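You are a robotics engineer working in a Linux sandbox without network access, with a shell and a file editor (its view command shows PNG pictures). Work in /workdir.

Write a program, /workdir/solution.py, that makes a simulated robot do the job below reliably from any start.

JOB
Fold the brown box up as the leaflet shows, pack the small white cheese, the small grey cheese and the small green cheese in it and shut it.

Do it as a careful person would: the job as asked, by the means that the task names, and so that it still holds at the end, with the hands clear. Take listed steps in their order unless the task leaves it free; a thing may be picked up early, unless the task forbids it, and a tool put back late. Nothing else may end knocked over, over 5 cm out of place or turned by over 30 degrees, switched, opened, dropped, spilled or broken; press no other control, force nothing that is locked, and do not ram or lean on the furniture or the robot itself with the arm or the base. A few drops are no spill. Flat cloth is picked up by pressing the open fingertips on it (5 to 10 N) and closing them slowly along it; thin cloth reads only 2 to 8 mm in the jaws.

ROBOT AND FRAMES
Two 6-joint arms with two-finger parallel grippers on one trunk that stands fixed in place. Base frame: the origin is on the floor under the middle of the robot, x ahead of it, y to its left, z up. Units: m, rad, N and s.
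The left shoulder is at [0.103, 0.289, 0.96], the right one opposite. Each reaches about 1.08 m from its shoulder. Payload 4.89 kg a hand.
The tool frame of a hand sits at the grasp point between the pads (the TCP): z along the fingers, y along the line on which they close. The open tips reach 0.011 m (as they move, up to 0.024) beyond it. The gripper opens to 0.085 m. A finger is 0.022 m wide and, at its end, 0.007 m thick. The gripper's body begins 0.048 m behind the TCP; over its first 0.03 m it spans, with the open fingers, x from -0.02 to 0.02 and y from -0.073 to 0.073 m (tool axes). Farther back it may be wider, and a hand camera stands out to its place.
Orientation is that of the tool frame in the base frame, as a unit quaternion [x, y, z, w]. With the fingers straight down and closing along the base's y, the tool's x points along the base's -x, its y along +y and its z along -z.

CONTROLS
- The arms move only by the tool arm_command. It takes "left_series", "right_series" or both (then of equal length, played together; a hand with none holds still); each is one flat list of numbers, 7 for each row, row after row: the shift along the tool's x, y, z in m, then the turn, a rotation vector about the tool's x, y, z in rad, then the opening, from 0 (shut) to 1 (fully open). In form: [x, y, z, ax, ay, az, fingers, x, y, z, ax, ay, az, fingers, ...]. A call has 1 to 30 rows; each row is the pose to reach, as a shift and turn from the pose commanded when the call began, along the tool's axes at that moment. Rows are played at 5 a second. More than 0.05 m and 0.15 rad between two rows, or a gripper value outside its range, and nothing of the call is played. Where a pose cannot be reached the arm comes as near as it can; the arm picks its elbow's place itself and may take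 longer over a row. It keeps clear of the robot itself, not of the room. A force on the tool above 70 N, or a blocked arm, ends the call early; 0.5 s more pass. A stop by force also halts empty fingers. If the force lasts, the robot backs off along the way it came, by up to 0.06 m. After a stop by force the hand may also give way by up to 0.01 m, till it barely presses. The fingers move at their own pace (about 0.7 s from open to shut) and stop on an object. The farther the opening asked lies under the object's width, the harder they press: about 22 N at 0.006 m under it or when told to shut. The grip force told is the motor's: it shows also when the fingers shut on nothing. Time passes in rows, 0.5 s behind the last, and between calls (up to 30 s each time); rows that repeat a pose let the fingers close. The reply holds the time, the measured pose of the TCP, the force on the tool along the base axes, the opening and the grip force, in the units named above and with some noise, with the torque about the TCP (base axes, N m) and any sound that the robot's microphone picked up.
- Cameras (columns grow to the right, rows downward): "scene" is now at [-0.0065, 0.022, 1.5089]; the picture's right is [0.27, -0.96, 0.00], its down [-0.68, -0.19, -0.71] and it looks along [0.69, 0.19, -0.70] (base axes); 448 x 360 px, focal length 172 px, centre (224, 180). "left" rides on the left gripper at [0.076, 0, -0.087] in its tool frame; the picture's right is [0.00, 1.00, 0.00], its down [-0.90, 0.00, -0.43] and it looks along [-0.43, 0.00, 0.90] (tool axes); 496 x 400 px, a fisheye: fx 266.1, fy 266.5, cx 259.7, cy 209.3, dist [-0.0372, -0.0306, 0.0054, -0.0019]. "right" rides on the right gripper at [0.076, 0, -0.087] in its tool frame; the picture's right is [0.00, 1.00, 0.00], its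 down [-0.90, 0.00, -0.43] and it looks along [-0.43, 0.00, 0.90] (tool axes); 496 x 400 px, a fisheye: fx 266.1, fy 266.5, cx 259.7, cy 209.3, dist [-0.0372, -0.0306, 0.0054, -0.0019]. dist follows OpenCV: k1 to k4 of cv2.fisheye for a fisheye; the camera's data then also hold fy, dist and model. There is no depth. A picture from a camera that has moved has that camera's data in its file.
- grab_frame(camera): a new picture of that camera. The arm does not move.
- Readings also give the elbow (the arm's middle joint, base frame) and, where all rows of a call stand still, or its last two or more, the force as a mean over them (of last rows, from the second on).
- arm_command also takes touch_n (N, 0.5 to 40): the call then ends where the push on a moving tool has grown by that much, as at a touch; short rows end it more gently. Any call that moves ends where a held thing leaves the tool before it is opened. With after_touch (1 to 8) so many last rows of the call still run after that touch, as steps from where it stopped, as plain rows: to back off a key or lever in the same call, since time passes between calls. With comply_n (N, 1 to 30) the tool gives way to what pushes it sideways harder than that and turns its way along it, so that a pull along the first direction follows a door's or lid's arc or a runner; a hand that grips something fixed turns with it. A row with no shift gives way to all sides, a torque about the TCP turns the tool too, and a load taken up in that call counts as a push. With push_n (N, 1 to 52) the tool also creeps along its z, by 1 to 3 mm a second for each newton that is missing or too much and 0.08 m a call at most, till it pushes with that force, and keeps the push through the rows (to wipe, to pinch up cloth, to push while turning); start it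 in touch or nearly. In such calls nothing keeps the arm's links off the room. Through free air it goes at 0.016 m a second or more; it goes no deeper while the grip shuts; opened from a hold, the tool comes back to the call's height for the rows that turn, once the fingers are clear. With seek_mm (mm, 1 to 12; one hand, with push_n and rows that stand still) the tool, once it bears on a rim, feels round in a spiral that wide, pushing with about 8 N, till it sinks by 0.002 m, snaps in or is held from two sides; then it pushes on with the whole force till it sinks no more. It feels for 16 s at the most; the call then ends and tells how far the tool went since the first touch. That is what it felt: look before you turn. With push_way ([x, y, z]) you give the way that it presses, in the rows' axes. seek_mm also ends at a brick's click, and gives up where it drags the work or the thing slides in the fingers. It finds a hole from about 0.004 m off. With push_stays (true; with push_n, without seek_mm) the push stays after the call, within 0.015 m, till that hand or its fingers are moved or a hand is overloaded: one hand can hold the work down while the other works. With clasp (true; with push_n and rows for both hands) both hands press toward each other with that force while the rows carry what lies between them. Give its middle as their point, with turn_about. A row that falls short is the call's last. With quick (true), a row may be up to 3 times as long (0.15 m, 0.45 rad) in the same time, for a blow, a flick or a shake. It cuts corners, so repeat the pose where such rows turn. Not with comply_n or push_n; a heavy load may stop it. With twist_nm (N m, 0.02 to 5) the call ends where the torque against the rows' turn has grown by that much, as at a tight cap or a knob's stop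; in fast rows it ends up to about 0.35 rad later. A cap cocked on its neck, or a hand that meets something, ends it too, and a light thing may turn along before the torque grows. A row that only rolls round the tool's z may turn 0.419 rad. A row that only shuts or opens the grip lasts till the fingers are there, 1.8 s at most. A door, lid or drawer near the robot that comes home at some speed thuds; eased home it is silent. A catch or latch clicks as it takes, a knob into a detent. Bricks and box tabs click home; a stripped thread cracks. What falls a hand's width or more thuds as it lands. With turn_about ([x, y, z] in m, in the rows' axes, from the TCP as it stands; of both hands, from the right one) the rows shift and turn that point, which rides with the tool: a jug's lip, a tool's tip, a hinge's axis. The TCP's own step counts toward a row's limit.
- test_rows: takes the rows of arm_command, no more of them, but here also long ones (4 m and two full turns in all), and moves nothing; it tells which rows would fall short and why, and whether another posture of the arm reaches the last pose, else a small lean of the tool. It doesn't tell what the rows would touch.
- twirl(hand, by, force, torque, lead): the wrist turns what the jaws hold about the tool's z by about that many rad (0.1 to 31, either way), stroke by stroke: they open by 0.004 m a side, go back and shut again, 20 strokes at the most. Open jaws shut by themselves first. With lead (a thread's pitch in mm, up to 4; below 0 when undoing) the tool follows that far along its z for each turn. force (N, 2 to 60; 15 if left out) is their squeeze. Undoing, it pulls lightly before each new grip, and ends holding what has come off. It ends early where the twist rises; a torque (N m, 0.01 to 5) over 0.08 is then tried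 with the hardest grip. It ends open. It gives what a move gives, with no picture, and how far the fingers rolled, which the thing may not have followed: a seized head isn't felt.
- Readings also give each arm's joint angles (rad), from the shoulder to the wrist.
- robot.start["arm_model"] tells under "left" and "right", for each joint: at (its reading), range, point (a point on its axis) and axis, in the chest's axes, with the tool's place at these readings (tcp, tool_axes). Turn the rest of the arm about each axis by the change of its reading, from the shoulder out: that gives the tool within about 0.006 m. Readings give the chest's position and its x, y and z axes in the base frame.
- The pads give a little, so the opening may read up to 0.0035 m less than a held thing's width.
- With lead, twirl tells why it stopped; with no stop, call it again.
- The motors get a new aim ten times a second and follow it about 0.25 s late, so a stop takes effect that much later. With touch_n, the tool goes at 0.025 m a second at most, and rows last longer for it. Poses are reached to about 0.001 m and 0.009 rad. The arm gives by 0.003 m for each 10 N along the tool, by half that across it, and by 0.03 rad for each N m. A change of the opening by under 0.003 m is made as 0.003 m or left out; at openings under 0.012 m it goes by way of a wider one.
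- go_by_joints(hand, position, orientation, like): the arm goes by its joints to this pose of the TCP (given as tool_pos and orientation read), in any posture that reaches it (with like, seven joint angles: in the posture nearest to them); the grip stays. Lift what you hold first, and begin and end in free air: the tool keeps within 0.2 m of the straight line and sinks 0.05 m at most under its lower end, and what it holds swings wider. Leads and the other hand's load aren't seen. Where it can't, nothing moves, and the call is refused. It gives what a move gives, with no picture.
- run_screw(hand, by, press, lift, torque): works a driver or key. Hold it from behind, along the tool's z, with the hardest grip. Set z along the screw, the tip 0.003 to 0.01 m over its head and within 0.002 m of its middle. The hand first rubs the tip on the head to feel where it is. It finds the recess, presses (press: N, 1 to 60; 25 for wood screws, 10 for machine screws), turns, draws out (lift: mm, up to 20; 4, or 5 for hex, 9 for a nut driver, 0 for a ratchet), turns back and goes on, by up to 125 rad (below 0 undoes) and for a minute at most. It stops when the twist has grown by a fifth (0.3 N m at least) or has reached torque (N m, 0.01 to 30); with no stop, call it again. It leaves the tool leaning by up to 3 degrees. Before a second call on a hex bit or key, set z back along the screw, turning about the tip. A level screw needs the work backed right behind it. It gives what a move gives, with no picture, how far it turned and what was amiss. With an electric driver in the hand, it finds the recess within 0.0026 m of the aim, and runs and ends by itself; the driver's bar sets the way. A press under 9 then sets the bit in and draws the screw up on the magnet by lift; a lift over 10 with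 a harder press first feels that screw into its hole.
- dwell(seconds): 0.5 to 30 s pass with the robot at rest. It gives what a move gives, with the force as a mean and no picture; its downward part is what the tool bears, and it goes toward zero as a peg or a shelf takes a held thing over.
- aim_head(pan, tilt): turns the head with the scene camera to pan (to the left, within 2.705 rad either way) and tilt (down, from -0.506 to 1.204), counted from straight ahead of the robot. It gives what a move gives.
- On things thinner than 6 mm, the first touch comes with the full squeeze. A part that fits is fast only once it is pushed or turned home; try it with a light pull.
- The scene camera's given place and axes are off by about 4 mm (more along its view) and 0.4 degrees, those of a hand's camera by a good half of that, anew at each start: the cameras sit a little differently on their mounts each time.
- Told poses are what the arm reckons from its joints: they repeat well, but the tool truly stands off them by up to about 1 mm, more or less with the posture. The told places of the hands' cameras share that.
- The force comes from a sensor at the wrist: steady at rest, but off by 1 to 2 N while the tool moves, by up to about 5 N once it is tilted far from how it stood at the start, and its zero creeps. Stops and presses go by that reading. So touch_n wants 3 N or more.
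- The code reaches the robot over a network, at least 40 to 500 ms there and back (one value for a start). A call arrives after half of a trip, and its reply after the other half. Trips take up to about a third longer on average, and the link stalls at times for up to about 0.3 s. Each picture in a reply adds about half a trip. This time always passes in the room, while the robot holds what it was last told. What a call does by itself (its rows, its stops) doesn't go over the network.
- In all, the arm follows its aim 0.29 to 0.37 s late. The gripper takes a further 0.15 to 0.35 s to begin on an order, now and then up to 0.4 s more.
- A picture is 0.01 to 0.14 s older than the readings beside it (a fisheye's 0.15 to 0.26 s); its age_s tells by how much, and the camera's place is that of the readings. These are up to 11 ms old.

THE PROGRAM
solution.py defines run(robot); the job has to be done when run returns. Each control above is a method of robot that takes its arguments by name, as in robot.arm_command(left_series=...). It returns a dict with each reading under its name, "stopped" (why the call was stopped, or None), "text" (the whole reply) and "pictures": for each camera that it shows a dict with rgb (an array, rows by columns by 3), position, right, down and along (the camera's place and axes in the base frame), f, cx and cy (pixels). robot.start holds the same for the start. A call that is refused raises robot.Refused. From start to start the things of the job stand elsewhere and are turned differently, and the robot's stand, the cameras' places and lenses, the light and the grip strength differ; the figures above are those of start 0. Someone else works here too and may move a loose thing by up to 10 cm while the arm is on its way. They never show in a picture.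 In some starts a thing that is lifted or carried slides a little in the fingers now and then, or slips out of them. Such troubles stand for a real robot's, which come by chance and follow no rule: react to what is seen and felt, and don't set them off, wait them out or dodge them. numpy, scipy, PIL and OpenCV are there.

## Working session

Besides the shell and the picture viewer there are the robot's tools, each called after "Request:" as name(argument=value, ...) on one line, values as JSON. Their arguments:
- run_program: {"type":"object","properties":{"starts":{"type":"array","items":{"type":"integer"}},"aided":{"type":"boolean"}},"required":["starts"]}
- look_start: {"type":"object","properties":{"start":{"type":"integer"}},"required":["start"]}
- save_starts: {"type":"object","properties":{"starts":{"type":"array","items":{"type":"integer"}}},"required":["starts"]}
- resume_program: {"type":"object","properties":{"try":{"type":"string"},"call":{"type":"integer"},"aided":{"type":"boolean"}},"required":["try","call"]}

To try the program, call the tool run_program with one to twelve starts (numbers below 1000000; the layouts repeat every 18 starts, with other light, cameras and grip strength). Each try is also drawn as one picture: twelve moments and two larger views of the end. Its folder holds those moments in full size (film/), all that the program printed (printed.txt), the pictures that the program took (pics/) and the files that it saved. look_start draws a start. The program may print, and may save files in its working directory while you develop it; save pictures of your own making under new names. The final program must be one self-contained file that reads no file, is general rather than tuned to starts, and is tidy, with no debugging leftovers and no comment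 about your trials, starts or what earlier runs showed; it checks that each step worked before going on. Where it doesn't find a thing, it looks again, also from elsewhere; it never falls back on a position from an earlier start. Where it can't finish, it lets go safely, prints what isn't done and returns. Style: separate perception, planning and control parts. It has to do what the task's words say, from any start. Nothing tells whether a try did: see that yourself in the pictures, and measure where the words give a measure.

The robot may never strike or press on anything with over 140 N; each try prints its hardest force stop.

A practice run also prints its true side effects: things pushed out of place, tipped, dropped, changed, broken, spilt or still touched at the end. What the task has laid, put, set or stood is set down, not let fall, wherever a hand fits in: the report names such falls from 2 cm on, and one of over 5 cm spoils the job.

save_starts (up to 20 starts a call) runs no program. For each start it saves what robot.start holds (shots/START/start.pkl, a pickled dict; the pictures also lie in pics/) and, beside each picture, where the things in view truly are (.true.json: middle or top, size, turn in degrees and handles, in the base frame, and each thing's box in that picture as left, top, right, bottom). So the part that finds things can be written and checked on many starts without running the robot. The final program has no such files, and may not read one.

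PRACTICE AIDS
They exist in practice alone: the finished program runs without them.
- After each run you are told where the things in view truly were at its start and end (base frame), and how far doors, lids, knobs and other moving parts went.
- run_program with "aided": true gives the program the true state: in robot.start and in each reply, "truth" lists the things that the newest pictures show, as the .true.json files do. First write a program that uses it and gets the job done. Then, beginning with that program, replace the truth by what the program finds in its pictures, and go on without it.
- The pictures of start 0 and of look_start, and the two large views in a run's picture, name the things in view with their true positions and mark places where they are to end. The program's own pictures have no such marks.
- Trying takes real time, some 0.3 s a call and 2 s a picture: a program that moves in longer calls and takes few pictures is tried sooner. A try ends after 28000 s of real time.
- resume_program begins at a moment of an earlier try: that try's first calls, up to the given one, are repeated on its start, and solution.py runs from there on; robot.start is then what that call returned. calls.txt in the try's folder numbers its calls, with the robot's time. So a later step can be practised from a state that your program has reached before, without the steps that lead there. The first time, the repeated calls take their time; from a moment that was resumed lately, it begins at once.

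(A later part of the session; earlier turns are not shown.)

```bash
cd /workdir && cat src/1_geometry.py && cat src/2_perception.py
```

```text
"""Fold a roll-end carton from its flat blank, pack three cheeses in it and shut it.

One hand holds the card down while the other folds. Card springs back, so each crease is bent past its final
angle. The hand cameras find the box anew after every fold and check that the fold has stayed.

Lengths in a Frame are millimetres, in the base frame metres; angles are degrees unless they are headings.
"""
import re

import cv2
import numpy as np
from scipy.optimize import least_squares
from scipy.spatial.transform import Rotation as Rot

# ---------------------------------------------------------------- geometry

TABLE = 0.740
HANDS = ('left', 'right')
ARM_BASES = {'left': np.array([0.06, 0.42]), 'right': np.array([0.06, -0.42])}
PAD_WIDE, PAD_THICK, OPEN = 11.0, 7.0, 85.0
CHEESES = ('white', 'grey', 'green')
CHEESE_RADIUS, CHEESE_HEIGHT = 27.0, 18.0

CARD, SKIN = 3.0, 1.5
SIDE_CREASE, SIDE_EDGE = 86.5, 134.7
FRONT_CREASE, TOP_CREASE, INNER_CREASE, FRONT_END = -81.5, -131.0, -138.0, -187.5
BACK_CREASE, LID_CREASE, FLAP_CREASE, LID_END = 82.0, 131.0, 283.3, 323.7
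WING_CREASE, WING_EDGE = 82.0, 123.4
NEAR, FAR = 1, -1
NAMES = {NEAR: 'near', FAR: 'far'}
TO_ROBOT, TO_LID, TO_FRONT = (1, 0, 0), (0, 1, 0), (0, -1, 0)


class Trouble(Exception):
    """A step did not work."""


def unit(v):
    v = np.asarray(v, float)
    return v / np.linalg.norm(v)


def cos(degrees):
    return np.cos(np.radians(degrees))


def sin(degrees):
    return np.sin(np.radians(degrees))


def ray(degrees):
    return np.stack([cos(degrees), sin(degrees)], -1)


def lean(x=0.0, y=0.0):
    """Direction from the fingertips to a hand that leans so many degrees toward +X and +Y."""
    return unit([sin(x) * cos(y), sin(y) * cos(x), cos(x) * cos(y)])


def tool_axes(z, x):
    z, x = unit(z), np.asarray(x, float)
    x = unit(x - z * (x @ z))
    return np.column_stack([x, np.cross(z, x), z])


def tip_reach(gap):
    """How far the fingertips stand beyond the TCP at this opening."""
    return np.sqrt(57.5 ** 2 - (gap / 2 - 5.7) ** 2) - 33.0


def mesh(reach, pitch):
    """Square grid of (X, Y) round the origin; columns run along X."""
    steps = np.arange(-round(reach / pitch), round(reach / pitch) + 1) * float(pitch)
    return np.stack(np.meshgrid(steps, steps), -1)


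def raised(points, height):
    points = np.asarray(points, float)
    return np.concatenate([points, np.full(points.shape[:-1] + (1,), float(height))], -1)


class Frame:
    """Millimetre frame on the table: Y along the heading (to the lid), X across it (to the robot), Z up."""

    def __init__(self, x, y, heading, mirrored=None):
        self.x, self.y, self.heading = x, y, heading
        self.mirrored = np.sin(heading) > 0 if mirrored is None else mirrored
        self.front, self.rear = HANDS[::-1] if self.mirrored else HANDS
        along = np.array([np.cos(heading), np.sin(heading), 0.0])
        across = np.array([along[1], -along[0], 0.0]) * (-1 if self.mirrored else 1)
        self.axes = np.column_stack([across, along, [0, 0, 1.0]])
        self.origin = np.array([x, y, TABLE])

    def world(self, points):
        return self.origin + np.asarray(points, float) @ self.axes.T * 1e-3

    def local(self, points):
        return (np.asarray(points, float) - self.origin) @ self.axes * 1e3

    def moved(self, X, Y, turn):
        """This frame shifted, and turned from its X toward its Y."""
        x, y, _ = self.world([X, Y, 0])
        return Frame(x, y, self.heading + np.radians(-turn if self.mirrored else turn), self.mirrored)

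    def turn_to(self, other):
        return (other.heading - self.heading + np.pi) % (2 * np.pi) - np.pi

    def pose(self, point, body=(0, 0, 1), camera=TO_ROBOT, gap=0.0, at=(0, 0)):
        """Tool pose (TCP, axes, opening) that puts a spot of the fingertips' plane (at: tool x, y) on a point."""
        axes = tool_axes(-np.asarray(body, float), camera)
        tcp = np.asarray(point, float) - axes @ [at[0], at[1], tip_reach(gap)]
        return self.world(tcp), tool_axes(self.axes @ axes[:, 2], self.axes @ axes[:, 0]), gap


def frame_at(place):
    """Frame at a place on the table with its X straight back toward the robot."""
    return Frame(place[0], place[1], -np.pi / 2)


def blank_panels():
    """Every panel of the flat blank: its parent, a point of its crease, the way out from it, and its outline."""
    def band(*rows):
        return [(s * half, Y) for half, Y in rows for s in (1, -1)]

    panels = {
        'base': (None, (0, 0), (0, 1), band((SIDE_CREASE, FRONT_CREASE), (SIDE_CREASE, BACK_CREASE))),
        'front wall': ('base', (0, FRONT_CREASE), (0, -1), band((86.5, FRONT_CREASE), (86.5, TOP_CREASE))),
        'wall top': ('front wall', (0, TOP_CREASE), (0, -1), band((84, TOP_CREASE), (84, INNER_CREASE))),
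        'inner wall': ('wall top', (0, INNER_CREASE), (0, -1), band((83, INNER_CREASE), (80.5, -185))),
        'back wall': ('base', (0, BACK_CREASE), (0, 1), band((86.5, BACK_CREASE), (86.5, LID_CREASE))),
        'lid': ('back wall', (0, LID_CREASE), (0, 1), band((WING_CREASE, LID_CREASE), (WING_CREASE, FLAP_CREASE))),
        'flap': ('lid', (0, FLAP_CREASE), (0, 1), band((75, FLAP_CREASE), (64, LID_END)))}
    for s, name in NAMES.items():
        def half(*points):
            return [(s * X, Y) for X, Y in points]

        side = f'{name} side'
        panels[side] = ('base', (s * SIDE_CREASE, 0), (s, 0),
                        half((SIDE_CREASE, -79), (SIDE_EDGE, -79), (SIDE_EDGE, 79), (SIDE_CREASE, 79)))
        for end, which, tip in ((-1, 'front', 138), (1, 'back', 133)):
            panels[f'{name} {which} ear'] = (side, (0, end * 79), (0, end), half(
                (88.5, end * 79), (133, end * 79), (133, end * (tip - 18)), (123, end * tip), (88.5, end * tip)))
        panels[f'{name} wing'] = ('lid', (s * WING_CREASE, 0), (s, 0), half(
            (WING_CREASE, 137), (98, 143), (107, 153), (116, 168), (WING_EDGE, 182), (WING_EDGE, 261),
            (WING_CREASE, 277)))
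        panels[f'{name} tab'] = ('inner wall', (0, -185), (0, -1),
                                 half((31, -185), (63, -185), (63, FRONT_END), (31, FRONT_END)))
    return panels


PANELS = blank_panels()


def panel_corners(angles):
    """Corners of both faces of every panel, in the box's frame, with the creases bent by these angles."""
    placed, corners = {None: (np.eye(3), np.zeros(3))}, {}
    for name, (parent, root, out, outline) in PANELS.items():
        turn, shift = placed[parent]
        crease = np.array([*root, SKIN])
        bend = Rot.from_rotvec(np.radians(angles.get(name, 0)) * np.array([out[1], -out[0], 0])).as_matrix()
        placed[name] = turn, shift = turn @ bend, turn @ (crease - bend @ crease) + shift
        corners[name] = np.vstack([raised(outline, 0), raised(outline, CARD)]) @ turn.T + shift
    return corners


# ---------------------------------------------------------------- perception

# For each cheese: the mix of log colours in which it stands out, and by how much at the least.
CHEESE_CHANNELS = {'white': ((0, 0.3, 0.7), 0.10), 'grey': ((-1.5, 0, 1), 0.16), 'green': ((-1, 2, -1), 0.2)}
MOUNT_SLACK = np.array([2.3e-3] * 3 + [4e-3] * 3)


class View:
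    """One picture of a hand camera. mount corrects the camera's told place and axes."""

    def __init__(self, hand, picture, mount, table=None):
        self.hand, self.picture, self.mount, self.table = hand, picture, mount, table
        told = np.column_stack([picture[key] for key in ('right', 'down', 'along')])
        self.axes = Rot.from_matrix(told).as_matrix()
        self.log_rgb = np.log(cv2.GaussianBlur(picture['rgb'].astype(np.float32), (0, 0), 0.7) + 4)

    @property
    def place(self):
        return np.array(self.picture['position']) + self.axes @ self.mount[:3]

    def pixels(self, points):
        seen = (points - self.place) @ self.axes @ Rot.from_rotvec(self.mount[3:]).as_matrix()
        off_axis = np.hypot(seen[..., 0], seen[..., 1]) + 1e-12
        angle = np.arctan2(off_axis, seen[..., 2])
        bent = angle * np.polyval([*self.picture['dist'][::-1], 1], angle ** 2)
        scale = np.where(angle < 1.0, bent, 9) / off_axis
        return seen[..., :2] * scale[..., None] * [self.picture['f'], self.picture['fy']] + [
            self.picture['cx'], self.picture['cy']]

    def colours(self, points):
        """Log colours at points in space; NaN outside the picture."""
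        spots = self.pixels(points).astype(np.float32).reshape(len(points), -1, 2)
        found = cv2.remap(self.log_rgb, spots, None, cv2.INTER_LINEAR, borderValue=(np.nan,) * 3)
        return found.reshape(points.shape)

    def wood(self):
        """Log colour of the bare table top."""
        places = raised(mesh(0.35, 0.01) + self.place[:2], TABLE)
        seen = self.colours(places)[self.table.holds(places, 15) & (places[..., 0] < self.table.front + 0.33)]
        seen = seen[seen[:, 1] > np.nanpercentile(seen[:, 1], 85) - 0.7]
        brown = seen[:, 0] - seen[:, 2]
        return np.median(seen[brown < np.percentile(brown, 15) + 0.14], axis=0)

    def cardness(self, places):
        """What hides places on the table: 1 for card, -1 for nothing, NaN where that cannot be told."""
        colours = self.colours(places) - self.wood()
        brown = colours[..., 0] - colours[..., 2]
        hand = (colours[..., 1] < -0.85) & (brown < 0.2)
        return np.where(self.table.holds(places, 4) & ~hand, np.clip(brown / 0.16 - 1, -1, 1), np.nan)


class Table:
    """The table top's front, left and right edges, found where the dark floor ends."""

    def __init__(self, views):
        across = np.arange(-0.15, 0.15, 0.005)
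        self.front = max(self.edge(view, [(x, view.place[1]) for x in np.arange(0.8, 0.45, -0.002)], across, (0, 1))
                         for view in views)
        self.left, self.right = (
            self.edge(view, [(self.front + 0.09, y) for y in view.place[1] + way * np.arange(0, 0.45, 0.002)],
                      across / 3, (1, 0)) for view, way in zip(views, (1, -1)))

    @staticmethod
    def edge(view, line, offsets, sideways):
        """The coordinate along a line at which the picture turns dark, or the last one seen if it does not."""
        line = np.array(line)
        strip = view.colours(raised(line[:, None] + offsets[:, None] * sideways, TABLE))[..., 1]
        seen = np.isfinite(strip).mean(axis=1) > 0.6
        line, bright = line[seen], np.nanpercentile(strip[seen], 60, axis=1)
        drops = [bright[k - 12:k].mean() - bright[k:k + 12].mean() for k in range(12, len(bright) - 11)]
        best = np.argmax(drops)
        return line[best + 12 if drops[best] > 0.5 else -1] @ sideways[::-1]

    def holds(self, places, margin):
        x, y, margin = places[..., 0], places[..., 1], margin * 1e-3
        return (x > self.front + margin) & (y < self.left - margin) & (y > self.right + margin)


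def cast(view, box, points):
    """Where points (in the box's frame) appear on the table as the camera sees them."""
    eye = box.local(view.place)
    return eye[:2] + (points[..., :2] - eye[:2]) * eye[2] / np.maximum(eye[2] - points[..., 2:], 20)


def silhouette(view, box, corners, reach, pitch):
    """The cells of mesh(reach, pitch) that the box hides."""
    half = round(reach / pitch)
    mask = np.zeros((2 * half + 1,) * 2, np.uint8)
    for points in corners.values():
        cells = np.round((cast(view, box, points) / pitch + half) * 16).astype(np.int32)
        cv2.fillConvexPoly(mask, cv2.convexHull(cells), 1, shift=4)
    return mask.astype(np.float32)


def search_box(views, guess, angles, reach, swing):
    """The pose round a guess at which the box's silhouette covers the most card."""
    size, pitch, best = 372, 4, (-np.inf, guess)
    maps = [np.nan_to_num(view.cardness(guess.world(raised(mesh(size + reach, pitch), 0)))).astype(np.float32)
            for view in views]
    corners = panel_corners(angles)
    for turn in np.arange(-swing, swing + 1, 2.0):
        spin = Rot.from_euler('z', turn, degrees=True).as_matrix()
        turned = {name: points @ spin.T for name, points in corners.items()}
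        scores = sum(cv2.matchTemplate(card, silhouette(view, guess, turned, size, pitch), cv2.TM_CCORR)
                     for view, card in zip(views, maps))
        if scores.max() > best[0]:
            best = scores.max(), guess.moved(*mesh(reach, pitch).reshape(-1, 2)[scores.argmax()], turn)
    return best[1]


def outline(view, box, corners, panels):
    """Points of some panels that lie on the box's silhouette, and the silhouette's outward normals there."""
    hulls = {name: points[cv2.convexHull(cast(view, box, points).astype(np.float32), returnPoints=False)[:, 0]]
             for name, points in corners.items()}
    points, normals = [], []
    for name in panels:
        for a, b in zip(hulls[name], np.roll(hulls[name], -1, axis=0)):
            run = cast(view, box, b) - cast(view, box, a)
            length = np.linalg.norm(run)
            for along in np.arange(3, length - 2, 4.0):
                points.append(a + (b - a) * along / length)
                normals.append([run[1] / length, -run[0] / length])
    points, normals = np.array(points), np.array(normals)
    probes = cast(view, box, points) + np.array([0.7, 3, 7])[:, None, None] * normals
    free = np.ones(len(points), bool)
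    for hull in hulls.values():
        hull = cast(view, box, hull)
        runs, offsets = np.roll(hull, -1, axis=0) - hull, probes[..., None, :] - hull
        free &= ~(runs[:, 0] * offsets[..., 1] > runs[:, 1] * offsets[..., 0]).all(axis=-1).any(axis=0)
    return points[free], normals[free]


def edge_marks(view, box, corners, panels, span):
    """Outline points paired with the card edges seen near them: point, pixel, and mm outward per pixel."""
    points, normals = outline(view, box, corners, panels)
    feet, offsets = cast(view, box, points), np.arange(-span - 3, span + 3.1, 0.5)
    card = view.cardness(box.world(raised(feet[:, None] + offsets[:, None] * normals[:, None], 0)))
    windows = np.lib.stride_tricks.sliding_window_view(card, 13, axis=1)
    steps = windows[..., :6].mean(axis=-1) - windows[..., 7:].mean(axis=-1)
    visible = np.isfinite(steps[:, steps.shape[1] // 2])
    steps = np.nan_to_num(steps)
    peaks = steps.argmax(axis=1)
    weights = np.maximum(steps - 0.7 * steps.max(axis=1, keepdims=True), 0) + 1e-9
    weights *= abs(np.arange(steps.shape[1]) - peaks[:, None]) <= 6
    edges = feet + (weights @ offsets[6:-6] / weights.sum(axis=1))[:, None] * normals
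    found = visible & (steps.max(axis=1) > 0.6)
    pixel, outward, onward = (view.pixels(box.world(raised(edges + shift, 0)))[found]
                              for shift in (0, normals, normals[:, ::-1] * [1, -1]))
    scale = np.linalg.inv(np.stack([outward - pixel, onward - pixel], -1))[:, 0]
    return (points[found], pixel, scale), visible.sum()


def fit_box(views, box, angles, panels, calibrate=False):
    """Refine the box's pose on the edges of the given panels. None if too few of them are where they belong.

    With calibrate the cameras' mounts are fitted too, which takes views from differently turned hands.
    """
    corners = panel_corners(angles)
    mounts = list({view.hand: view.mount for view in views}.values()) if calibrate else []
    for span in (12, 6, 3):
        marks, visible = zip(*(edge_marks(view, box, corners, panels, span) for view in views))

        def misses(values):
            for mount, slack in zip(mounts, values[3:].reshape(-1, 6)):
                mount[:] = slack * MOUNT_SLACK
            pose = box.moved(*values[:3])
            return np.concatenate([((view.pixels(pose.world(points)) - pixel) * scale).sum(axis=1)
                                   for view, (points, pixel, scale) in zip(views, marks)])

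        def costs(values):
            miss = misses(values)
            return np.concatenate([miss / np.sqrt(1 + (miss / (span / 3)) ** 2), values[:3] * 0.05, values[3:] * 2])

        values = least_squares(costs, np.concatenate([np.zeros(3), *(m / MOUNT_SLACK for m in mounts)])).x
        agreed = (abs(misses(values)) < 2.5).sum()
        box = box.moved(*values[:3])
    return box if agreed > max(40, 0.5 * sum(visible)) else None


def crease_angle(views, box, angles, name, trials):
    """The one of the trial angles of a crease that explains the pictures best."""
    reach, pitch = 372, 2
    maps = [np.nan_to_num(view.cardness(box.world(raised(mesh(reach, pitch), 0)))) for view in views]

    def covered(angle):
        corners = panel_corners({**angles, name: angle})
        return sum((card * silhouette(view, box, corners, reach, pitch)).sum() for view, card in zip(views, maps))

    return max(trials, key=covered)


def rim_scores(view, kind, centres, top):
    """How clearly a cheese's rim shows round each of the centres: about 1 for a cheese, 0 for none."""
    channel, least = CHEESE_CHANNELS[kind]
    ways = ray(np.arange(0, 360, 18.0)) * 1e-3
    inner, outer = (view.colours(raised(centres[:, None] + radius * ways, top)) @ channel
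                    for radius in (CHEESE_RADIUS - 3, CHEESE_RADIUS + 3))
    return np.nan_to_num(np.tanh((inner - outer) / least), nan=-0.3).mean(axis=1)


def looks_like(view, kind, centre, top):
    patch = view.colours(raised(centre + mesh(0.014, 0.002), top)).reshape(-1, 3) - view.wood()
    red, green, blue = patch.mean(axis=0)
    greenness = 2 * green - red - blue
    if not patch[:, 1].std() < 0.2:
        return False
    if kind == 'green':
        return greenness > 0.18 and green > -0.9
    if kind == 'grey':
        return greenness < 0.15 and -0.3 < red - blue < 0.03 and -0.95 < green < -0.13
    return greenness < 0.18 and -0.22 < red - blue < 0.13 and green > -0.25


def find_cheese(view, kind, near, reach):
    """Where a cheese lies within reach (mm) of a place, or None."""
    top = TABLE + (CHEESE_HEIGHT + SKIN) * 1e-3
    centres = (near + mesh(reach, 4) * 1e-3).reshape(-1, 2)
    centres = centres[view.table.holds(centres, 0)]
    scores = np.concatenate([rim_scores(view, kind, part, top) for part in np.array_split(centres, 4)])
    for index in np.argsort(-scores)[:30]:
        if scores[index] < 0.4:
            break
        close = (centres[index] + mesh(6, 0.5) * 1e-3).reshape(-1, 2)
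        fine = rim_scores(view, kind, close, top)
        centre = np.average(close, axis=0, weights=np.maximum(fine - fine.max() + 0.08, 0))
        if fine.max() > 0.6 and looks_like(view, kind, centre, top):
            return centre
    return None
```

```bash
cd /workdir && cat dev/core.py
```

```text
import numpy as np
import cv2
from scipy.spatial.transform import Rotation as Rot

TABLE = 0.740
HANDS = ('left', 'right')


class Trouble(Exception):
    """A step did not work."""


def unit(v):
    v = np.asarray(v, float)
    return v / np.linalg.norm(v)


def cos(deg):
    return np.cos(np.radians(deg))


def sin(deg):
    return np.sin(np.radians(deg))


def tool_axes(z, x):
    z = unit(z)
    x = np.asarray(x, float)
    x = unit(x - z * (x @ z))
    return np.column_stack([x, np.cross(z, x), z])


DOWN = np.diag([-1.0, 1.0, -1.0])


def to_wrist(R):
    """Tilt (two numbers) and roll of a tool against straight down; blending these never winds the wrist up."""
    axis = np.cross(DOWN[:, 2], R[:, 2])
    tilt = axis * np.arctan2(np.linalg.norm(axis), -R[2, 2]) / max(np.linalg.norm(axis), 1e-9)
    flat = Rot.from_rotvec(-tilt).as_matrix() @ R @ DOWN
    return np.array([tilt[0], tilt[1], np.arctan2(flat[1, 0], flat[0, 0])])


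def from_wrist(w):
    return (Rot.from_rotvec([w[0], w[1], 0]) * Rot.from_rotvec([0, 0, w[2]])).as_matrix() @ DOWN


def tip_reach(gap):
    """How far the fingertips stand beyond the TCP at this opening (mm)."""
    swing = 37.0 - (85.4 - gap) / 2
    return np.sqrt(57.5 ** 2 - swing ** 2) - 33.0


class Frame:
    """Millimetre frame on the table: Y toward the lid, X across it toward the robot, Z up."""

    def __init__(self, x, y, heading):
        self.x, self.y, self.heading = x, y, heading
        along = np.array([np.cos(heading), np.sin(heading), 0.0])
        across = np.array([along[1], -along[0], 0.0])
        self.mirrored = along[1] > 0
        self.axes = np.column_stack([-across if self.mirrored else across, along, [0, 0, 1.0]])
        self.origin = np.array([x, y, TABLE])

    def world(self, p):
        return self.origin + np.asarray(p, float) @ self.axes.T * 1e-3

    def local(self, p):
        return (np.asarray(p, float) - self.origin) @ self.axes * 1e3

    def pose(self, point, body=(0, 0, 1), camera=(1, 0, 0), gap=0.0, at=(0, 0)):
        """Tool pose that puts a spot of the fingertips' plane (at: tool x, y) on a point."""
        A = tool_axes(-np.asarray(body, float), camera)
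        tcp = np.asarray(point, float) - A @ [at[0], at[1], tip_reach(gap)]
        return self.world(tcp), tool_axes(self.axes @ A[:, 2], self.axes @ A[:, 0]), gap


def lean(x=0.0, y=0.0):
    """Direction from the fingertips to a hand that leans so many degrees toward +X and +Y."""
    return unit([sin(x) * cos(y), sin(y) * cos(x), cos(x) * cos(y)])


class Arms:
    def __init__(self, robot):
        self.robot = robot
        self.reading = robot.start
        self.aim = {}
        for hand in HANDS:
            self.aim[hand] = (*self.measured(hand), min(85.0, self.gap(hand)))

    def measured(self, hand):
        return (np.array(self.reading[hand + '_tool_pos']),
                Rot.from_quat(self.reading[hand + '_orientation']).as_matrix())

    def gap(self, hand):
        return self.reading[hand + '_finger_gap'] * 1e3

    def force(self, hand):
        return np.array(self.reading[hand + '_ft_force'])

    def tip(self, hand):
        p, R = self.measured(hand)
        return p + R[:, 2] * tip_reach(self.gap(hand)) * 1e-3

    def resync(self, *hands):
        for hand in hands or HANDS:
            self.aim[hand] = (*self.measured(hand), self.aim[hand][2])

    def rows(self, paths, step, turn):
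        paths = {h: p if isinstance(p, list) else [p] for h, p in paths.items()}
        rows = {h: [] for h in paths}
        last = {h: self.aim[h] for h in paths}
        for k in range(max(map(len, paths.values()))):
            goal = {h: p[min(k, len(p) - 1)] for h, p in paths.items()}
            ends = {h: (to_wrist(last[h][1]), to_wrist(goal[h][1])) for h in paths}
            count = max(1, *(int(np.ceil(max(np.linalg.norm(goal[h][0] - last[h][0]) * 1e3 / step,
                                             1.15 * np.linalg.norm(w1 - w0) / turn)))
                             for h, (w0, w1) in ends.items()))
            for h, (w0, w1) in ends.items():
                p0, (p1, _, gap) = last[h][0], goal[h]
                rows[h] += [(p0 + (p1 - p0) * t, from_wrist(w0 + (w1 - w0) * t), gap)
                            for t in np.arange(1, count + 1) / count]
            last = goal
        return rows

    def move(self, paths, step=45.0, turn=0.14, **options):
        rows = self.rows(paths, step, turn)
        for first in range(0, len(next(iter(rows.values()))), 30):
            series = {}
            for hand, poses in rows.items():
                p0, R0, _ = self.aim[hand]
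                poses = poses[first:first + 30]
                series[hand + '_series'] = [
                    float(v) for p, R, gap in poses
                    for v in (*(R0.T @ (p - p0)), *Rot.from_matrix(R0.T @ R).as_rotvec(), min(1.0, gap / 85))]
                self.aim[hand] = poses[-1]
            self.reading = self.robot.arm_command(**series, **options)
            if 'out of reach' in self.reading['text']:
                self.resync(*rows)
                raise Trouble('a pose is out of reach')
            if self.reading['stopped']:
                self.resync(*rows)
                return True
        return False

    def shifted(self, hand, by=(0, 0, 0), gap=None):
        p, R, old = self.aim[hand]
        return p + np.asarray(by, float) * 1e-3, R, old if gap is None else gap

    def hold_still(self, hand, rows, gap=None, **options):
        return self.move({hand: [self.shifted(hand, gap=gap)] * rows}, **options)

    def dwell(self, seconds):
        self.reading = self.robot.dwell(seconds=seconds)
```

```bash
cd /workdir && cat dev/fold.py
```

```text
PAD_WIDE, PAD_THICK = 11.0, 7.0
SHOULDERS = {'left': np.array([0.06, 0.42, 0.96]), 'right': np.array([0.06, -0.42, 0.96])}
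SIDE_HINGE, END_HINGE, SKIN = 86.5, 81.5, 1.5


def ray(angle):
    return np.array([cos(angle), sin(angle)])


def pad_path(length, angle, tilt, reach, squeeze, lap):
    """(out, up) from the crease of a pad's lower edge that carries a panel by its edge, then by its face."""
    under = np.array([0, SKIN]) + SKIN * ray(angle - 90)
    flush = 90 - tilt
    if angle >= flush:
        return under + np.interp(angle, [flush, flush + 35], [length - lap, reach]) * ray(angle) - squeeze * ray(angle - 90)
    return under + (length - squeeze) * ray(angle) - lap * ray(flush)


class Hinge:
    """A crease on the table, seen from its end: 'out' runs toward the panel's free edge."""

    def __init__(self, box, root, out, camera=(1, 0, 0)):
        self.box, self.root, self.out, self.camera = box, np.array([*root, 0.0]), np.array([*out, 0.0]), np.array(camera, float)
        self.lead = -self.out @ tool_axes((0, 0, -1), camera)[:, :2]

    def pose(self, out, up, tilt=0.0, gap=0.0):
        """The fingers' leading lower edge at (out, up), the hand tilted outward."""
        return self.box.pose(self.root + self.out * out + [0, 0, up], self.out * sin(tilt) + [0, 0, cos(tilt)],
                             self.camera, gap, at=self.lead * [PAD_WIDE, gap / 2 + PAD_THICK])

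    def where(self, a, hand):
        p = self.box.local(a.tip(hand)) - self.root
        return p @ self.out - abs(self.lead) @ [PAD_WIDE, a.gap(hand) / 2 + PAD_THICK], p[2]


def meet_edge(a, hinge, hand, length):
    a.move({hand: [hinge.pose(length + 7, z) for z in (75, 8)]})
    a.resync(hand)
    on_table = a.move({hand: hinge.pose(length + 7, -2.5)}, touch_n=3)
    floor = hinge.where(a, hand)[1] if on_table else 0.0
    a.move({hand: hinge.pose(length + 6, floor + 0.3)})
    felt = a.move({hand: hinge.pose(length - 7, floor + 0.3)}, touch_n=4)
    edge = hinge.where(a, hand)[0]
    a.log(f'edge {on_table} {felt} floor {floor:.1f} out {edge:.1f}', [hand])
    return edge, floor


def nudge(a, hinge, hand, length, angles=(13, 27)):
    """Pry the flat panel up a little by friction on its edge, so that it stays off the table."""
    for squeeze in (8, 10, 12):
        edge, floor = meet_edge(a, hinge, hand, length)
        path = [(length - squeeze, -0.6)] + [(length - squeeze) * ray(t) for t in angles]
        a.move({hand: [hinge.pose(edge - length + out, floor + up) for out, up in path]})
        a.log('nudged', [hand])
        held = a.force(hand) @ hinge.box.axes @ hinge.out > 3 or not a.reading['text']
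        a.move({hand: [hinge.pose(edge + 5, floor + up) for up in (16, 1)]})
        a.log('down', [hand])
        if held:
            return edge - length, floor
    raise Trouble('no lift')


def raise_panel(a, hinge, hand, length, top, reach, tilt=10, hold=4):
    crease, floor = nudge(a, hinge, hand, length)
    def P(angle):
        t = np.interp(angle, [30, 140], [0, tilt])
        squeeze = np.interp(angle, [0, 25, 45, 65], [7, 6, 3, 1.5])
        out, up = pad_path(length, angle, t, reach, squeeze, np.interp(angle, [45, 75], [4, 8]))
        return hinge.pose(crease + out, max(up, 0) + floor, t)
    a.move({hand: [P(t) for t in (5, 18, 31, 44, 54, 62, *np.arange(70, top - 5, 12), top)]})
    a.log(f'to {top}', [hand])
    if hold:
        a.dwell(hold)
    a.move({hand: [P(t) for t in (top - 20, top - 40)] + [hinge.pose(34, z, tilt) for z in (35, 90)]})
    a.log('released', [hand])


def jaws(box, X, Y, up, tilt, gap):
    """Jaws across the front wall, the outer pad's lower edge at (Y, up), the hand leaning outward."""
    return box.pose((X, Y, up), lean(0, -tilt), (1, 0, 0), gap, at=(0, gap / 2))


def crease_inner_wall(a, box, hand):
    hinge = Hinge(box, (0, -END_HINGE - 53), (0, -1))
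    crease, floor = nudge(a, hinge, hand, 50.5, (14, 28, 42, 55))
    def P(roll, reach, down=0):
        out, up = [crease - 3.5, floor + SKIN] + 7 * ray(14) + reach * ray(roll) + SKIN * ray(roll - 90)
        return hinge.pose(out, up - down)
    a.move({hand: [P(r, np.interp(r, [30, 90], [42, 45]), 10) for r in range(15, 91, 15)]
                  + [P(r, 35) for r in (100, 115, 130, 145, 160, 170, 178)]})
    a.log('inner wall over', [hand])
    a.dwell(4)
    a.move({hand: [P(150, 40), P(120, 45), P(85, 50), P(75, 85)]})
    a.log('inner wall creased', [hand])
    return crease, floor


def roll_front(a, box, hand, crease, floor):
    J = lambda out, up, tilt, gap=85: jaws(box, 0, -END_HINGE - crease - out, floor + up, tilt, gap)
    a.move({hand: [J(70, 80, 8)] * 3 + [J(68, 1, 8)]})
    a.move({hand: [J(*(52 * ray(t)), 8) for t in (0, 13, 27)]}); a.log('front wall pried', [hand])
    def P(angle):
        tilt = np.interp(angle, [30, 90], [8, 25])
        return J(*pad_path(58, angle, tilt, 46, np.interp(angle, [25, 45, 65, 90], [6, 3, 1.5, 0]), np.interp(angle, [45, 70], [3, 8])), tilt)
    for angles in ((40, 50, 60, 70), (80, 89)):
        a.move({hand: [P(t) for t in angles]}); a.log(f'to {angles[-1]}', [hand])
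    a.move({hand: [J(2, 46, 32, 85)] + [J(2, 46, 32, gap) for gap in (70, 52, 34, 34, 34, 34)]}); a.log('over', [hand])
    a.move({hand: [J(2, 46, 15, 34), J(2, 44, 0, 34)]}); a.log('upright', [hand])
    a.move({hand: [J(2, 34, 0, 34)]}); a.log('34', [hand])
    a.move({hand: [J(3, 25, 0, 34), J(13.5, 20, 0, 34)]}); a.log('20', [hand])


def let_go(a, hand):
    a.resync(hand)
    a.move({hand: a.shifted(hand, (0, 0, 85))})
    a.resync(hand)


def hold_down(a, box, hand, point, body, camera, force):
    P = lambda z: box.pose((*point, z), body, camera)
    a.move({hand: [P(90), P(12)]})
    a.resync(hand)
    a.move({hand: P(-3)}, touch_n=4)
    way = unit(0.2 * unit((SHOULDERS[hand] - a.tip(hand)) * [1, 1, 0]) - [0, 0, 1])
    a.hold_still(hand, 6, push_n=force, push_stays=True, push_way=[float(v) for v in way @ a.aim[hand][1]])
    a.log('holding', [hand])


def sweep_ear(a, box, hand, s, end, top, body=(0, 0, 1), upright=79):
    up = np.array([s * cos(upright), 0, sin(upright)])
    inward = np.array([-s * sin(upright), 0, cos(upright)])
    out = np.array([0, end, 0])
    root = np.array([s * SIDE_HINGE, end * 79, SKIN]) + 10 * up
    def P(angle, clear=0, lift=0):
        back = sin(angle) * out - cos(angle) * inward
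        stand = SKIN + PAD_WIDE * abs(back[0]) + PAD_THICK * abs(back[1]) + clear
        p = root + 37 * (cos(angle) * out + sin(angle) * inward) + stand * back
        return box.pose((p[0], p[1], max(p[2], 12) + lift), body, (1, 0, 0))
    a.move({hand: [P(0, 30, 65), P(0, 30)]})
    a.move({hand: [P(t) for t in range(0, 91, 15)]}); a.log('ear 90', [hand])
    a.move({hand: [P(t) for t in np.linspace(105, top, 5)]}); a.log(f'ear {top}', [hand])
    a.dwell(3)
    a.move({hand: [P(t) for t in (top - 25, top - 50, 70, 50)] + [P(50, 0, 60)]}); a.log('ear off', [hand])


FRONT_END, LID_END = -187.5, 321.0


def end_pose(box, end, out, up):
    Y = (LID_END if end > 0 else FRONT_END) + end * out
    return box.pose((0, Y, up), lean(0, 4 * end), (0, -end, 0), 85, at=(PAD_WIDE, 0))


def carry_blank(a, box, goal):
    ends = {'left': -1, 'right': 1}
    a.move({h: [end_pose(box, e, 8, z) for z in (70, 8)] for h, e in ends.items()})
    a.resync()
    floor = {}
    for h, e in ends.items():
        a.move({h: end_pose(box, e, 8, -3)}, touch_n=3)
        floor[h] = box.local(a.tip(h))[2] - 0.77
        a.log('floor', [h])
    a.move({h: [end_pose(box, e, o, floor[h] + 0.8) for o in (7, -1.5)] for h, e in ends.items()}, step=5)
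    a.log('clasped')
    turn = (goal.heading - box.heading + np.pi) % (2 * np.pi) - np.pi
    count = int(np.ceil((np.hypot(goal.x - box.x, goal.y - box.y) + 0.33 * abs(turn)) / 0.015)) + 1
    way = [Frame(box.x + (goal.x - box.x) * t, box.y + (goal.y - box.y) * t, box.heading + turn * t)
           for t in np.arange(1, count + 1) / count]
    a.move({h: [end_pose(f, e, -1.5, floor[h] + 0.8) for f in way] for h, e in ends.items()})
    a.box = goal
    a.log('carried')
    a.move({h: [end_pose(goal, e, 8, z) for z in (floor[h] + 1, 90)] for h, e in ends.items()})
    a.log('off')
```

```bash
cd /workdir && for f in dev/dbg.py dev/e1.py dev/e2.py dev/e3.py dev/e4.py dev/e5.py dev/e6.py dev/e7.py; do echo "#### $f"; cat $f; done
```

```text
#### dev/dbg.py
SHORT={'right side':'Rs','left side':'Ls','right front ear':'Rfe','left front ear':'Lfe','right back ear':'Rbe','left back ear':'Lbe','front wall':'fw','wall top':'wt','inner wall':'iw','back wall':'bw','lid':'lid','lid flap':'flap','right lid wing':'Rw','left lid wing':'Lw'}
def fm(v,d=1): return '('+' '.join(f'{x:.{d}f}' for x in v)+')'
class Dev(Arms):
    box=None; only=None
    def things(s): return {t['name']:t for t in s.reading.get('truth',[])}
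    def truebox(s):
        th=s.things()
        if 'brown box' not in th: return s.box
        b=th['brown box']; c=np.array(b['centre'][:2]); a=np.radians(b['yaw']+90)
        ax=np.array([np.cos(a),np.sin(a)])
        # refine with the hinge pivots (each rounded to 1 mm)
        M={'back wall':(0,81.5),'front wall':(0,-81.5),'right side':(86.5,0),'left side':(-86.5,0)}
        P=[(np.zeros(2),c)]+[(np.array(v)*1e-3,np.array(th['brown box '+k]['pivot'][:2])) for k,v in M.items() if 'brown box '+k in th]
        for k in ('back wall','front wall'):
            pass
        ex=np.array([ax[1],-ax[0]])
        c=np.mean([w-ex*m[0]-ax*m[1] for m,w in P],0)
        return Frame(c[0],c[1],a)
    def log(s,tag='',hands=HANDS,ang=True):
        r=s.reading; out=f"{r['clock']:.1f} {tag}"
        for h in hands:
            e=(s.measured(h)[0]-s.aim[h][0])@s.box.axes*1e3
            out+=f" |{h[0].upper()}{fm(s.box.local(s.tip(h)))} e{fm(e)} F{fm(s.force(h)@s.box.axes)} g{s.gap(h):.0f}/{r[h+'_finger_force']:.0f}"
        th=s.things()
        if ang:
            out+=' | '+' '.join(f"{v}={th['brown box '+k]['now']:.0f}" for k,v in SHORT.items() if 'brown box '+k in th and abs(th['brown box '+k]['now'])>1.5 and (s.only is None or v in s.only))
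        if 'brown box' in th:
            b=th['brown box']; out+=f" B{fm(s.box.local(b['centre']),0)} {(b['yaw']+90-np.degrees(s.box.heading)+180)%360-180:.0f},{b['tilt']}"
        print(out)
        for l in r['text'].split('\n'):
            if l.strip() and not any(l.startswith(k) for k in ('clock','left_','right_','chest','head pan','right joints','left joints','stopped in row','stops so far')): print('    >>',l[:140])
        if r['stopped'] and 'as much as was asked' not in r['text']: print('    STOP',r['stopped'][:150])
    def grab(s,c):
        r=s.robot.grab_frame(camera=c); s.reading={**s.reading,**{k:v for k,v in r.items() if k=='truth'}}; return r['pictures'][c]
    def settle(s,gaps):
        """after a resume: make the commanded pose the measured one is impossible; estimate it from the force"""
        for h,g in zip(HANDS,gaps): s.aim[h]=(*s.aim[h][:2],g)
#### dev/e1.py
def side_pose(box,s,x,z,tilt,Y=0,gap=85):
    # s: +1 near, -1 far; tilt>0 leans outward; reference = inner tip edge of the pads
    return box.pose((s*x,Y,z),lean(s*tilt),(1,0,0),gap,at=(-11*s,0))
def run(robot):
    a=Dev(robot); a.box=box=a.truebox(); print(box.x,box.y,np.degrees(box.heading))
    # pull the blank toward the robot
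    P=lambda x,z: side_pose(box,-1,x,z,-8,45)
    a.move({'right':[P(142,80),P(142,10)],'left':side_pose(box,1,200,120,0,-100)}); a.resync()
    a.move({'right':P(142,-5)},touch_n=3); a.log('table',['right'])
    a.move({'right':P(142,2.3)})
    a.move({'right':P(134-50,2.3)},step=10); a.log('pulled',['right'])
    a.move({'right':P(134-42,2.3)}); a.log('off',['right'])
    a.box=box=a.truebox() if a.reading['text'] else Frame(0.725,box.y,box.heading); print(box.x,box.y,np.degrees(box.heading))
    S=lambda x,z,t: {'left':side_pose(box,1,x,z,t),'right':side_pose(box,-1,x,z,t)}
    def both(L,**k): a.move({h:[S(*v)[h] for v in L] for h in HANDS},**k)
    both([(142,60,0),(142,8,0)]); a.resync(); both([(142,8,0)]); a.log('above')
    both([(140,0.3,0)]); a.log('low')
    both([(134,0.3,0)]); a.log('edge')
    both([(131,0.3,0)]); a.log('3')
    both([(129,0.3,0)]); a.log('5')
    r=42.5
    for th in (8,16,30,45):
        both([(86.5+r*cos(th),0.3+r*sin(th)*0.8,0)],step=4); a.log(f'arc{th}')
#### dev/e2.py
def run(robot):
    a=Dev(robot); a.box=box=a.truebox()
    goal=Frame(0.745,-0.10,-np.pi/2)
    carry_blank(a,box,goal)
    a.box=box=a.truebox() if a.reading['text'] else goal; print(box.x,box.y,np.degrees(box.heading))
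    fold_pair(a,box,86.5,48.5,0,85,140,33)
    a.move({'left':box.pose((130,-150,100)),'right':box.pose((-60,60,100),lean(0,20),(1,0,0))})
    if a.reading['text']: a.box=box=a.truebox()
    hold_down(a,box,'right',(0,45),lean(0,20),(1,0,0),25)
    sweep_ear(a,box,'left',1,-1,158,lean(0,-5))
    sweep_ear(a,box,'left',-1,-1,158,lean(0,-5))
    a.dwell(1); a.log('end')
    a.grab('left');a.grab('right')
#### dev/e3.py
def lock_front(a,box):
    G=lambda z,gap,t=15: box.pose((42,-78.5,z),lean(t),(1,0,0),gap)
    a.move({'left':[G(20,34,0),G(20,34)]}); a.log('aside',['left'])
    a.hold_still('left',6,gap=5); a.log('sandwich',['left'])
    let_go(a,'right')
    P=lambda z: box.pose((-42,-78,z),lean(-12,0),(0,1,0))
    a.move({'right':[box.pose((-42,0,95),lean(-12,10),(0,1,0)),P(75),P(62)]})
    a.resync('right')
    a.move({'right':P(45)},touch_n=5); a.log('touch')
    for f in (15,25,35,45):
        a.hold_still('right',6,push_n=f); a.log(f'press {f}')
def run(robot):
    a=Dev(robot); a.box=box=a.truebox() if a.reading['text'] else Frame(0.745,-0.1,-np.pi/2)
    for s,lifter,holder in ((-1,'right','left'),(1,'left','right')):
        hinge=Hinge(box,(s*SIDE_HINGE,0),(s,0))
        body,cam,X=(lean(30),(1,0,0),58) if s<0 else (lean(-4,22),(1,1.2,0),-42)
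        a.move({lifter:hinge.pose(55,90),holder:box.pose((X,10*(s>0),90),body,cam)}); a.log('above')
        hold_down(a,box,holder,(X,10*(s>0)),body,cam,35)
        raise_panel(a,hinge,lifter,48,146,33,tilt=25 if s>0 else 8)
        let_go(a,holder)
        if a.reading['text']: a.box=box=a.truebox()
    hold_down(a,box,'right',(0,40),lean(0,22),(0,1,0),35)
    if a.reading['text']: a.box=box=a.truebox()
    sweep_ear(a,box,'left',1,-1,150,lean(0,-5),81)
    sweep_ear(a,box,'left',-1,-1,150,lean(0,-5),81)
    crease,floor=crease_inner_wall(a,box,'left')
    roll_front(a,box,'left',crease,floor)
    if a.reading['text']: a.box=box=a.truebox()
    lock_front(a,box)
#### dev/e4.py
def run(robot):
    a=Dev(robot); a.box=box=a.truebox() if a.reading['text'] else Frame(0.745,-0.1,-np.pi/2)
    a.settle((5,0))
    if not a.reading['text']:
        a.move({'left':box.pose((42,-78.5,20),lean(15),(1,0,0),5),'right':box.pose((-42,-78,50),lean(-12,0),(0,1,0))})
    let_go(a,'right')
    a.move({'right':[box.pose((-42,60,100),lean(0,10),(0,1,0))]})
    a.hold_still('left',4,gap=30)
    let_go(a,'left')
    a.move({'right':box.pose((100,115,90),lean(0,5))}); a.log('away')
    if a.reading['text']: a.box=box=a.truebox()
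    hold_down(a,box,'left',(0,-35),lean(0,-22),(0,-1,0),30)
    sweep_ear(a,box,'right',1,1,164,lean(0,5),89)
    sweep_ear(a,box,'right',-1,1,164,lean(0,5),89)
    let_go(a,'left')
    a.move({'right':box.pose((-140,205,90),lean(0,0))})
    if a.reading['text']: a.box=box=a.truebox()
    hold_down(a,box,'left',(42,195),lean(14,-28),(0,-1,0),40)
    raise_panel(a,Hinge(box,(-81.5,205),(-1,0)),'right',40,152,28,tilt=8)
    let_go(a,'left')
    a.move({'right':[box.pose((-100,310,100)),box.pose((130,310,100))]})
    if a.reading['text']: a.box=box=a.truebox()
    hold_down(a,box,'left',(-38,195),lean(8,-34),(0,-1,0),40)
    raise_panel(a,Hinge(box,(81.5,205),(1,0)),'right',40,152,28,tilt=15)
    a.move({'right':[box.pose((130,300,100))]})
    if a.reading['text']: a.box=box=a.truebox()
    raise_panel(a,Hinge(box,(-25,281.5),(0,1),(0,1,0)),'right',39.5,172,28,tilt=10)
    a.grab('right')
#### dev/e5.py
def raise_back(a,box):
    G=lambda z,gap: box.pose((0,-78,z),gap=gap)
    a.move({'left':[G(95,30),G(27,30)]}); a.hold_still('left',5,gap=5); a.log('pinch',['left'])
    h='right'
    hinge=Hinge(box,(0,82),(0,1),(0,1,0))
    P=lambda p: hinge.pose(p[0],max(p[1],1.5))
    a.move({h:[P((240,80)),P((240,1.5))]})
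    a.move({h:[P(r*ray(t)) for t,r in ((0,213),(5,210),(12,206),(20,203),(30,201),(40,200),(50,199))]}); a.log('50',[h])
    a.move({h:[P(199*ray(t)-[0,d]) for t,d in ((60,6),(70,14),(80,20),(90,22))]}); a.log('90',[h])
    Q=lambda t,r=128: P([0,51]+r*ray(90+t)+SKIN*ray(t))
    a.move({h:[Q(12),Q(28)]}); a.log('lid 28',[h]); a.dwell(3)
    a.move({h:[Q(10),Q(0)]+[P(180*ray(t)) for t in (75,60,45)]+[P((170,135)),P((170,230))]}); a.log('back',[h])
    a.hold_still('left',4,gap=40); let_go(a,'left')
def pack(a,box):
    th=a.things(); h='left'
    spots=[((-38,-10),(1,0,0)),((38,-10),(1,0,0)),((0,42),(0,-1,0))]
    C=[(0.955,0.268),(0.643,0.237),(0.941,0.164)]
    for c,(spot,cam),t in zip(C,spots,(18,0,18)):
        p=box.local([*c,TABLE])
        G=lambda q,z,gap,cam=(1,0,0): box.pose((q[0],q[1],z+11*sin(t)),np.array(cam)*sin(t)+[0,0,cos(t)],cam,gap)
        a.move({h:[G(p,80,75),G(p,3,75)]})
        for g in (57,54,51):
            a.move({h:[G(p,3,g)]*4}); a.log(f'gap {g}',[h],False)
        a.move({h:[G(p,70,51),G(spot,70,51,cam),G(spot,12,51,cam)]})
        a.move({h:G(spot,4,51,cam)},touch_n=3); a.log('set',[h],False)
        a.hold_still(h,4,gap=62); a.move({h:a.shifted(h,(0,0,90))})
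def shut(a,box):
    h='right'
    hinge=Hinge(box,(0,82),(0,1),(0,1,0))
    P=lambda p,tilt=0: hinge.pose(p[0],p[1],tilt)
    Q=lambda t,r=125: P([0,51]+r*ray(90+t)+SKIN*ray(t),max(0,t-10)/2.5)
    B=lambda Y,z,t=33: box.pose((0,Y,z),lean(0,-t),(0,-1,0),85,at=(-PAD_WIDE,0))
    a.move({'left':[B(-100,110),B(-100,32),B(-83,32)],h:[P((170,135)),P((165,110)),P((165,110))]})
    a.move({h:[P(178*ray(t)) for t in (50,62,76,90)]+[Q(15),Q(30)]}); a.log('30',[h])
    a.move({h:[Q(42),Q(54),Q(66)]}); a.log('66',[h])
    def C(psi,f,t,over=0,r=24):
        p=np.array([82,51])+152*ray(psi)+r*ray(psi+f)+(SKIN-over)*ray(psi+f-90)
        return B(p[0],p[1],t)
    a.move({'left':[B(-115,40),B(-115,110),C(156,53,33,-10),C(158,55,33)]}); a.log('taken over')
    R=lambda Y,z: box.pose((0,Y,z),lean(0,8),(0,1,0),85,at=(-PAD_WIDE,0))
    a.move({h:[a.shifted(h,(0,0,15)),R(100,110),R(100,40),R(83,40)]}); a.log('behind')
    for psi,f,t,over in ((160,70,25,1),(160,90,15,3),(160,106,10,5),(165,102,10,5),(169,98,10,5)):
        a.move({'left':C(psi,f,t,over)}); a.log(f'{psi} {f}')
    a.move({'left':[B(-85,60,10),B(-85,100,10)]}); a.log('flap let go',['left'])
    a.move({'left':[B(-45,100,10),B(-45,65,10)]}); a.log('down',['left'])
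    a.move({'left':B(-45,48,10)}); a.log('home',['left'])
    a.dwell(6)
    a.move({'left':B(-45,150,10),h:[R(100,45),R(100,150)]}); a.log('off',[h])
    for k in range(2): a.dwell(10); a.log('later',[h])
    a.grab('right')
def run(robot):
    a=Dev(robot); a.box=box=a.truebox() if a.reading['text'] else Frame(0.745,-0.1,-np.pi/2)
    a.settle((0,0)); a.only='bw lid flap Rw Lw Rbe'.split()
    if not a.reading['text']:
        a.move({'left':box.pose((-38,195,3),lean(8,-34),(0,-1,0)),'right':box.pose((130,300,100))})
    raise_panel(a,Hinge(box,(-25,283.3),(0,1),(0,1,0)),'right',40.4,102,28,tilt=10,hold=0)
    let_go(a,'left')
    if a.reading['text']: a.box=box=a.truebox()
    raise_back(a,box)
    pack(a,box)
    if a.reading['text']: a.grab('scene'); a.box=box=a.truebox()
    shut(a,box)
#### dev/e6.py
def raise_back(a,box):
    h='right'
    hinge=Hinge(box,(0,82),(0,1),(0,1,0))
    P=lambda p,t: hinge.pose(p[0],max(p[1],1.5),t)
    a.move({h:[P((245,80),35),P((245,20),35),P((225,1.5),35),P((206,1.5),35)]}); a.log('under',[h])
    a.move({h:[P(205*ray(t),35) for t in (8,16,24,32)]}); a.log('32',[h])
    a.move({h:[P(r*ray(t),35) for t,r in ((41,203),(50,201),(60,199))]}); a.log('60',[h])
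    a.move({h:[P(r*ray(t),45) for t,r in ((48,205),(36,210),(24,215),(16,225))]}); a.log('down',[h])
    a.move({h:[P(172*ray(t),np.interp(t,[50,90],[45,15])) for t in (14,26,38,50,62)]}); a.log('62',[h])
    a.move({h:[P(172*ray(t),np.interp(t,[50,90],[45,15])) for t in (76,90)]}); a.log('90',[h])
    Q=lambda t,r=124: P([0,51]+r*ray(90+t)+SKIN*ray(t),15)
    a.move({h:[Q(12),Q(28)]}); a.log('lid 28',[h]); a.dwell(3)
    a.move({h:[Q(10),Q(0)]+[P(174*ray(t),np.interp(t,[50,90],[45,15])) for t in (75,60,45,35)]}); a.log('back',[h])
    a.hold_still('left',4,gap=40); let_go(a,'left')
def shut(a,box):
    h='right'
    hinge=Hinge(box,(0,82),(0,1),(0,1,0))
    P=lambda p,tilt=0: hinge.pose(p[0],p[1],tilt)
    Q=lambda t,r=125: P([0,51]+r*ray(90+t)+SKIN*ray(t),15+max(0,t-30)/4)
    B=lambda Y,z,t=33: box.pose((0,Y,z),lean(0,-t),(0,-1,0),85,at=(-PAD_WIDE,0))
    a.move({'left':[B(-100,110),B(-100,32),B(-83,32)]}) 
    a.move({h:[P(174*ray(t),np.interp(t,[50,90],[45,15])) for t in (50,62,76,90)]+[Q(15),Q(30)]}); a.log('30',[h])
    a.move({h:[Q(42),Q(54),Q(66)]}); a.log('66',[h])
    def C(psi,f,t,over=0,r=24):
        p=np.array([82,51])+152*ray(psi)+r*ray(psi+f)+(SKIN-over)*ray(psi+f-90)
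        return B(p[0],p[1],t)
    a.move({'left':[B(-115,40),B(-115,110),C(156,53,33,-10),C(158,55,33)]}); a.log('taken over')
    R=lambda Y,z: box.pose((0,Y,z),lean(0,8),(0,1,0),85,at=(-PAD_WIDE,0))
    a.move({h:[a.shifted(h,(0,0,15)),R(100,110),R(100,40),R(83,40)]}); a.log('behind')
    for psi,f,t,over in ((160,70,25,1),(160,90,15,3),(160,106,10,5),(165,102,10,5),(169,98,10,5)):
        a.move({'left':C(psi,f,t,over)}); a.log(f'{psi} {f}')
    a.move({'left':[B(-85,60,10),B(-85,100,10)]}); a.log('flap let go',['left'])
    a.move({'left':[B(-45,100,10),B(-45,65,10)]}); a.log('down',['left'])
    a.move({'left':B(-45,48,10)}); a.log('home',['left'])
    a.dwell(6)
    a.move({'left':B(-45,150,10),h:[R(100,45),R(100,150)]}); a.log('off',[h])
    for k in range(2): a.dwell(10); a.log('later',[h])
    a.grab('right')
def run(robot):
    a=Dev(robot); a.box=box=a.truebox() if a.reading['text'] else Frame(0.745,-0.1,-np.pi/2)
    a.settle((5,0)); a.only='bw lid flap Rw Lw Rbe'.split()
    if not a.reading['text']:
        a.move({'left':box.pose((0,-78,27),gap=5),'right':box.pose((-25,328,90),camera=(0,1,0))})
    else: a.grab('scene'); a.box=box=a.truebox()
    raise_back(a,box)
    if a.reading['text']: a.grab('scene'); a.box=box=a.truebox()
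    shut(a,box)
#### dev/e7.py
def shut(a,box):
    h='right'
    def K(p,t,thick=0): return box.pose((0,p[0],p[1]),lean(0,t),(1,0,0),85,at=(0,42.5+thick))
    def swing(t): return K([82,0]+174*ray(t),np.interp(t,[50,90],[45,35]),7)
    def Q(psi,r): return K([82,51]+r*ray(psi)+SKIN*ray(psi-90),35,7 if psi<145 else 0)
    def corner(psi,back=1):
        t=np.interp(psi,[150,180],[35,22]); Y=83.5+back-85*cos(t)
        return K([Y,51+(82-Y)*np.tan(np.radians(180-psi))+SKIN/cos(180-psi)],t)
    B=lambda Y,z,t=33: box.pose((0,Y,z),lean(0,-t),(0,-1,0),85,at=(-PAD_WIDE,0))
    a.move({h:[swing(35)]})
    a.move({'left':[B(-100,110),B(-100,32),B(-83,32)]}) 
    a.move({h:[swing(t) for t in (50,62,76,90)]+[Q(105,116),Q(120,102)]}); a.log('120',[h])
    a.move({h:[Q(132,92),Q(143,82),corner(153,9),corner(155)]}); a.log('155',[h])
    def C(psi,f,t,over=0,r=24):
        p=np.array([82,51])+152*ray(psi)+r*ray(psi+f)+(SKIN-over)*ray(psi+f-90)
        return B(p[0],p[1],t)
    a.move({'left':[B(-125,40),B(-125,105),C(155,50,33,-8)]}); a.log('at flap')
    for psi,f,t,over in ((157,58,33,0),(160,72,25,1),(160,90,15,2),(160,104,10,3),(165,100,10,3),(168.5,96,10,3)):
        a.move({'left':C(psi,f,t,over),h:corner(psi-1)}); a.log(f'{psi} {f}')
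    for psi in (171,174):
        a.move({h:corner(psi)}); a.log(f'{psi}')
    a.move({'left':[B(-80,60,10),B(-100,70,10)]}); a.log('flap let go')
    for psi in (177,180,182):
        a.move({h:corner(psi)}); a.log(f'{psi}',[h])
    a.dwell(6); a.log('held',[h])
    a.move({h:[corner(181,5),corner(176,6)]}); a.log('ease',[h])
    a.move({h:[corner(170,8),a.shifted(h,(0,0,120))]}); a.log('off',[h])
    for k in range(3): a.dwell(10); a.log('later',[h])
    a.grab('right')
def run(robot):
    a=Dev(robot); a.box=box=a.truebox() if a.reading['text'] else Frame(0.745,-0.1,-np.pi/2)
    a.settle((40,0)); a.only='bw lid flap Rw Lw Rbe'.split()
    if not a.reading['text']:
        a.move({'left':box.pose((0,-78,112),gap=40),'right':box.pose((0,232,92),lean(0,45),camera=(0,1,0))})
    shut(a,box)
```

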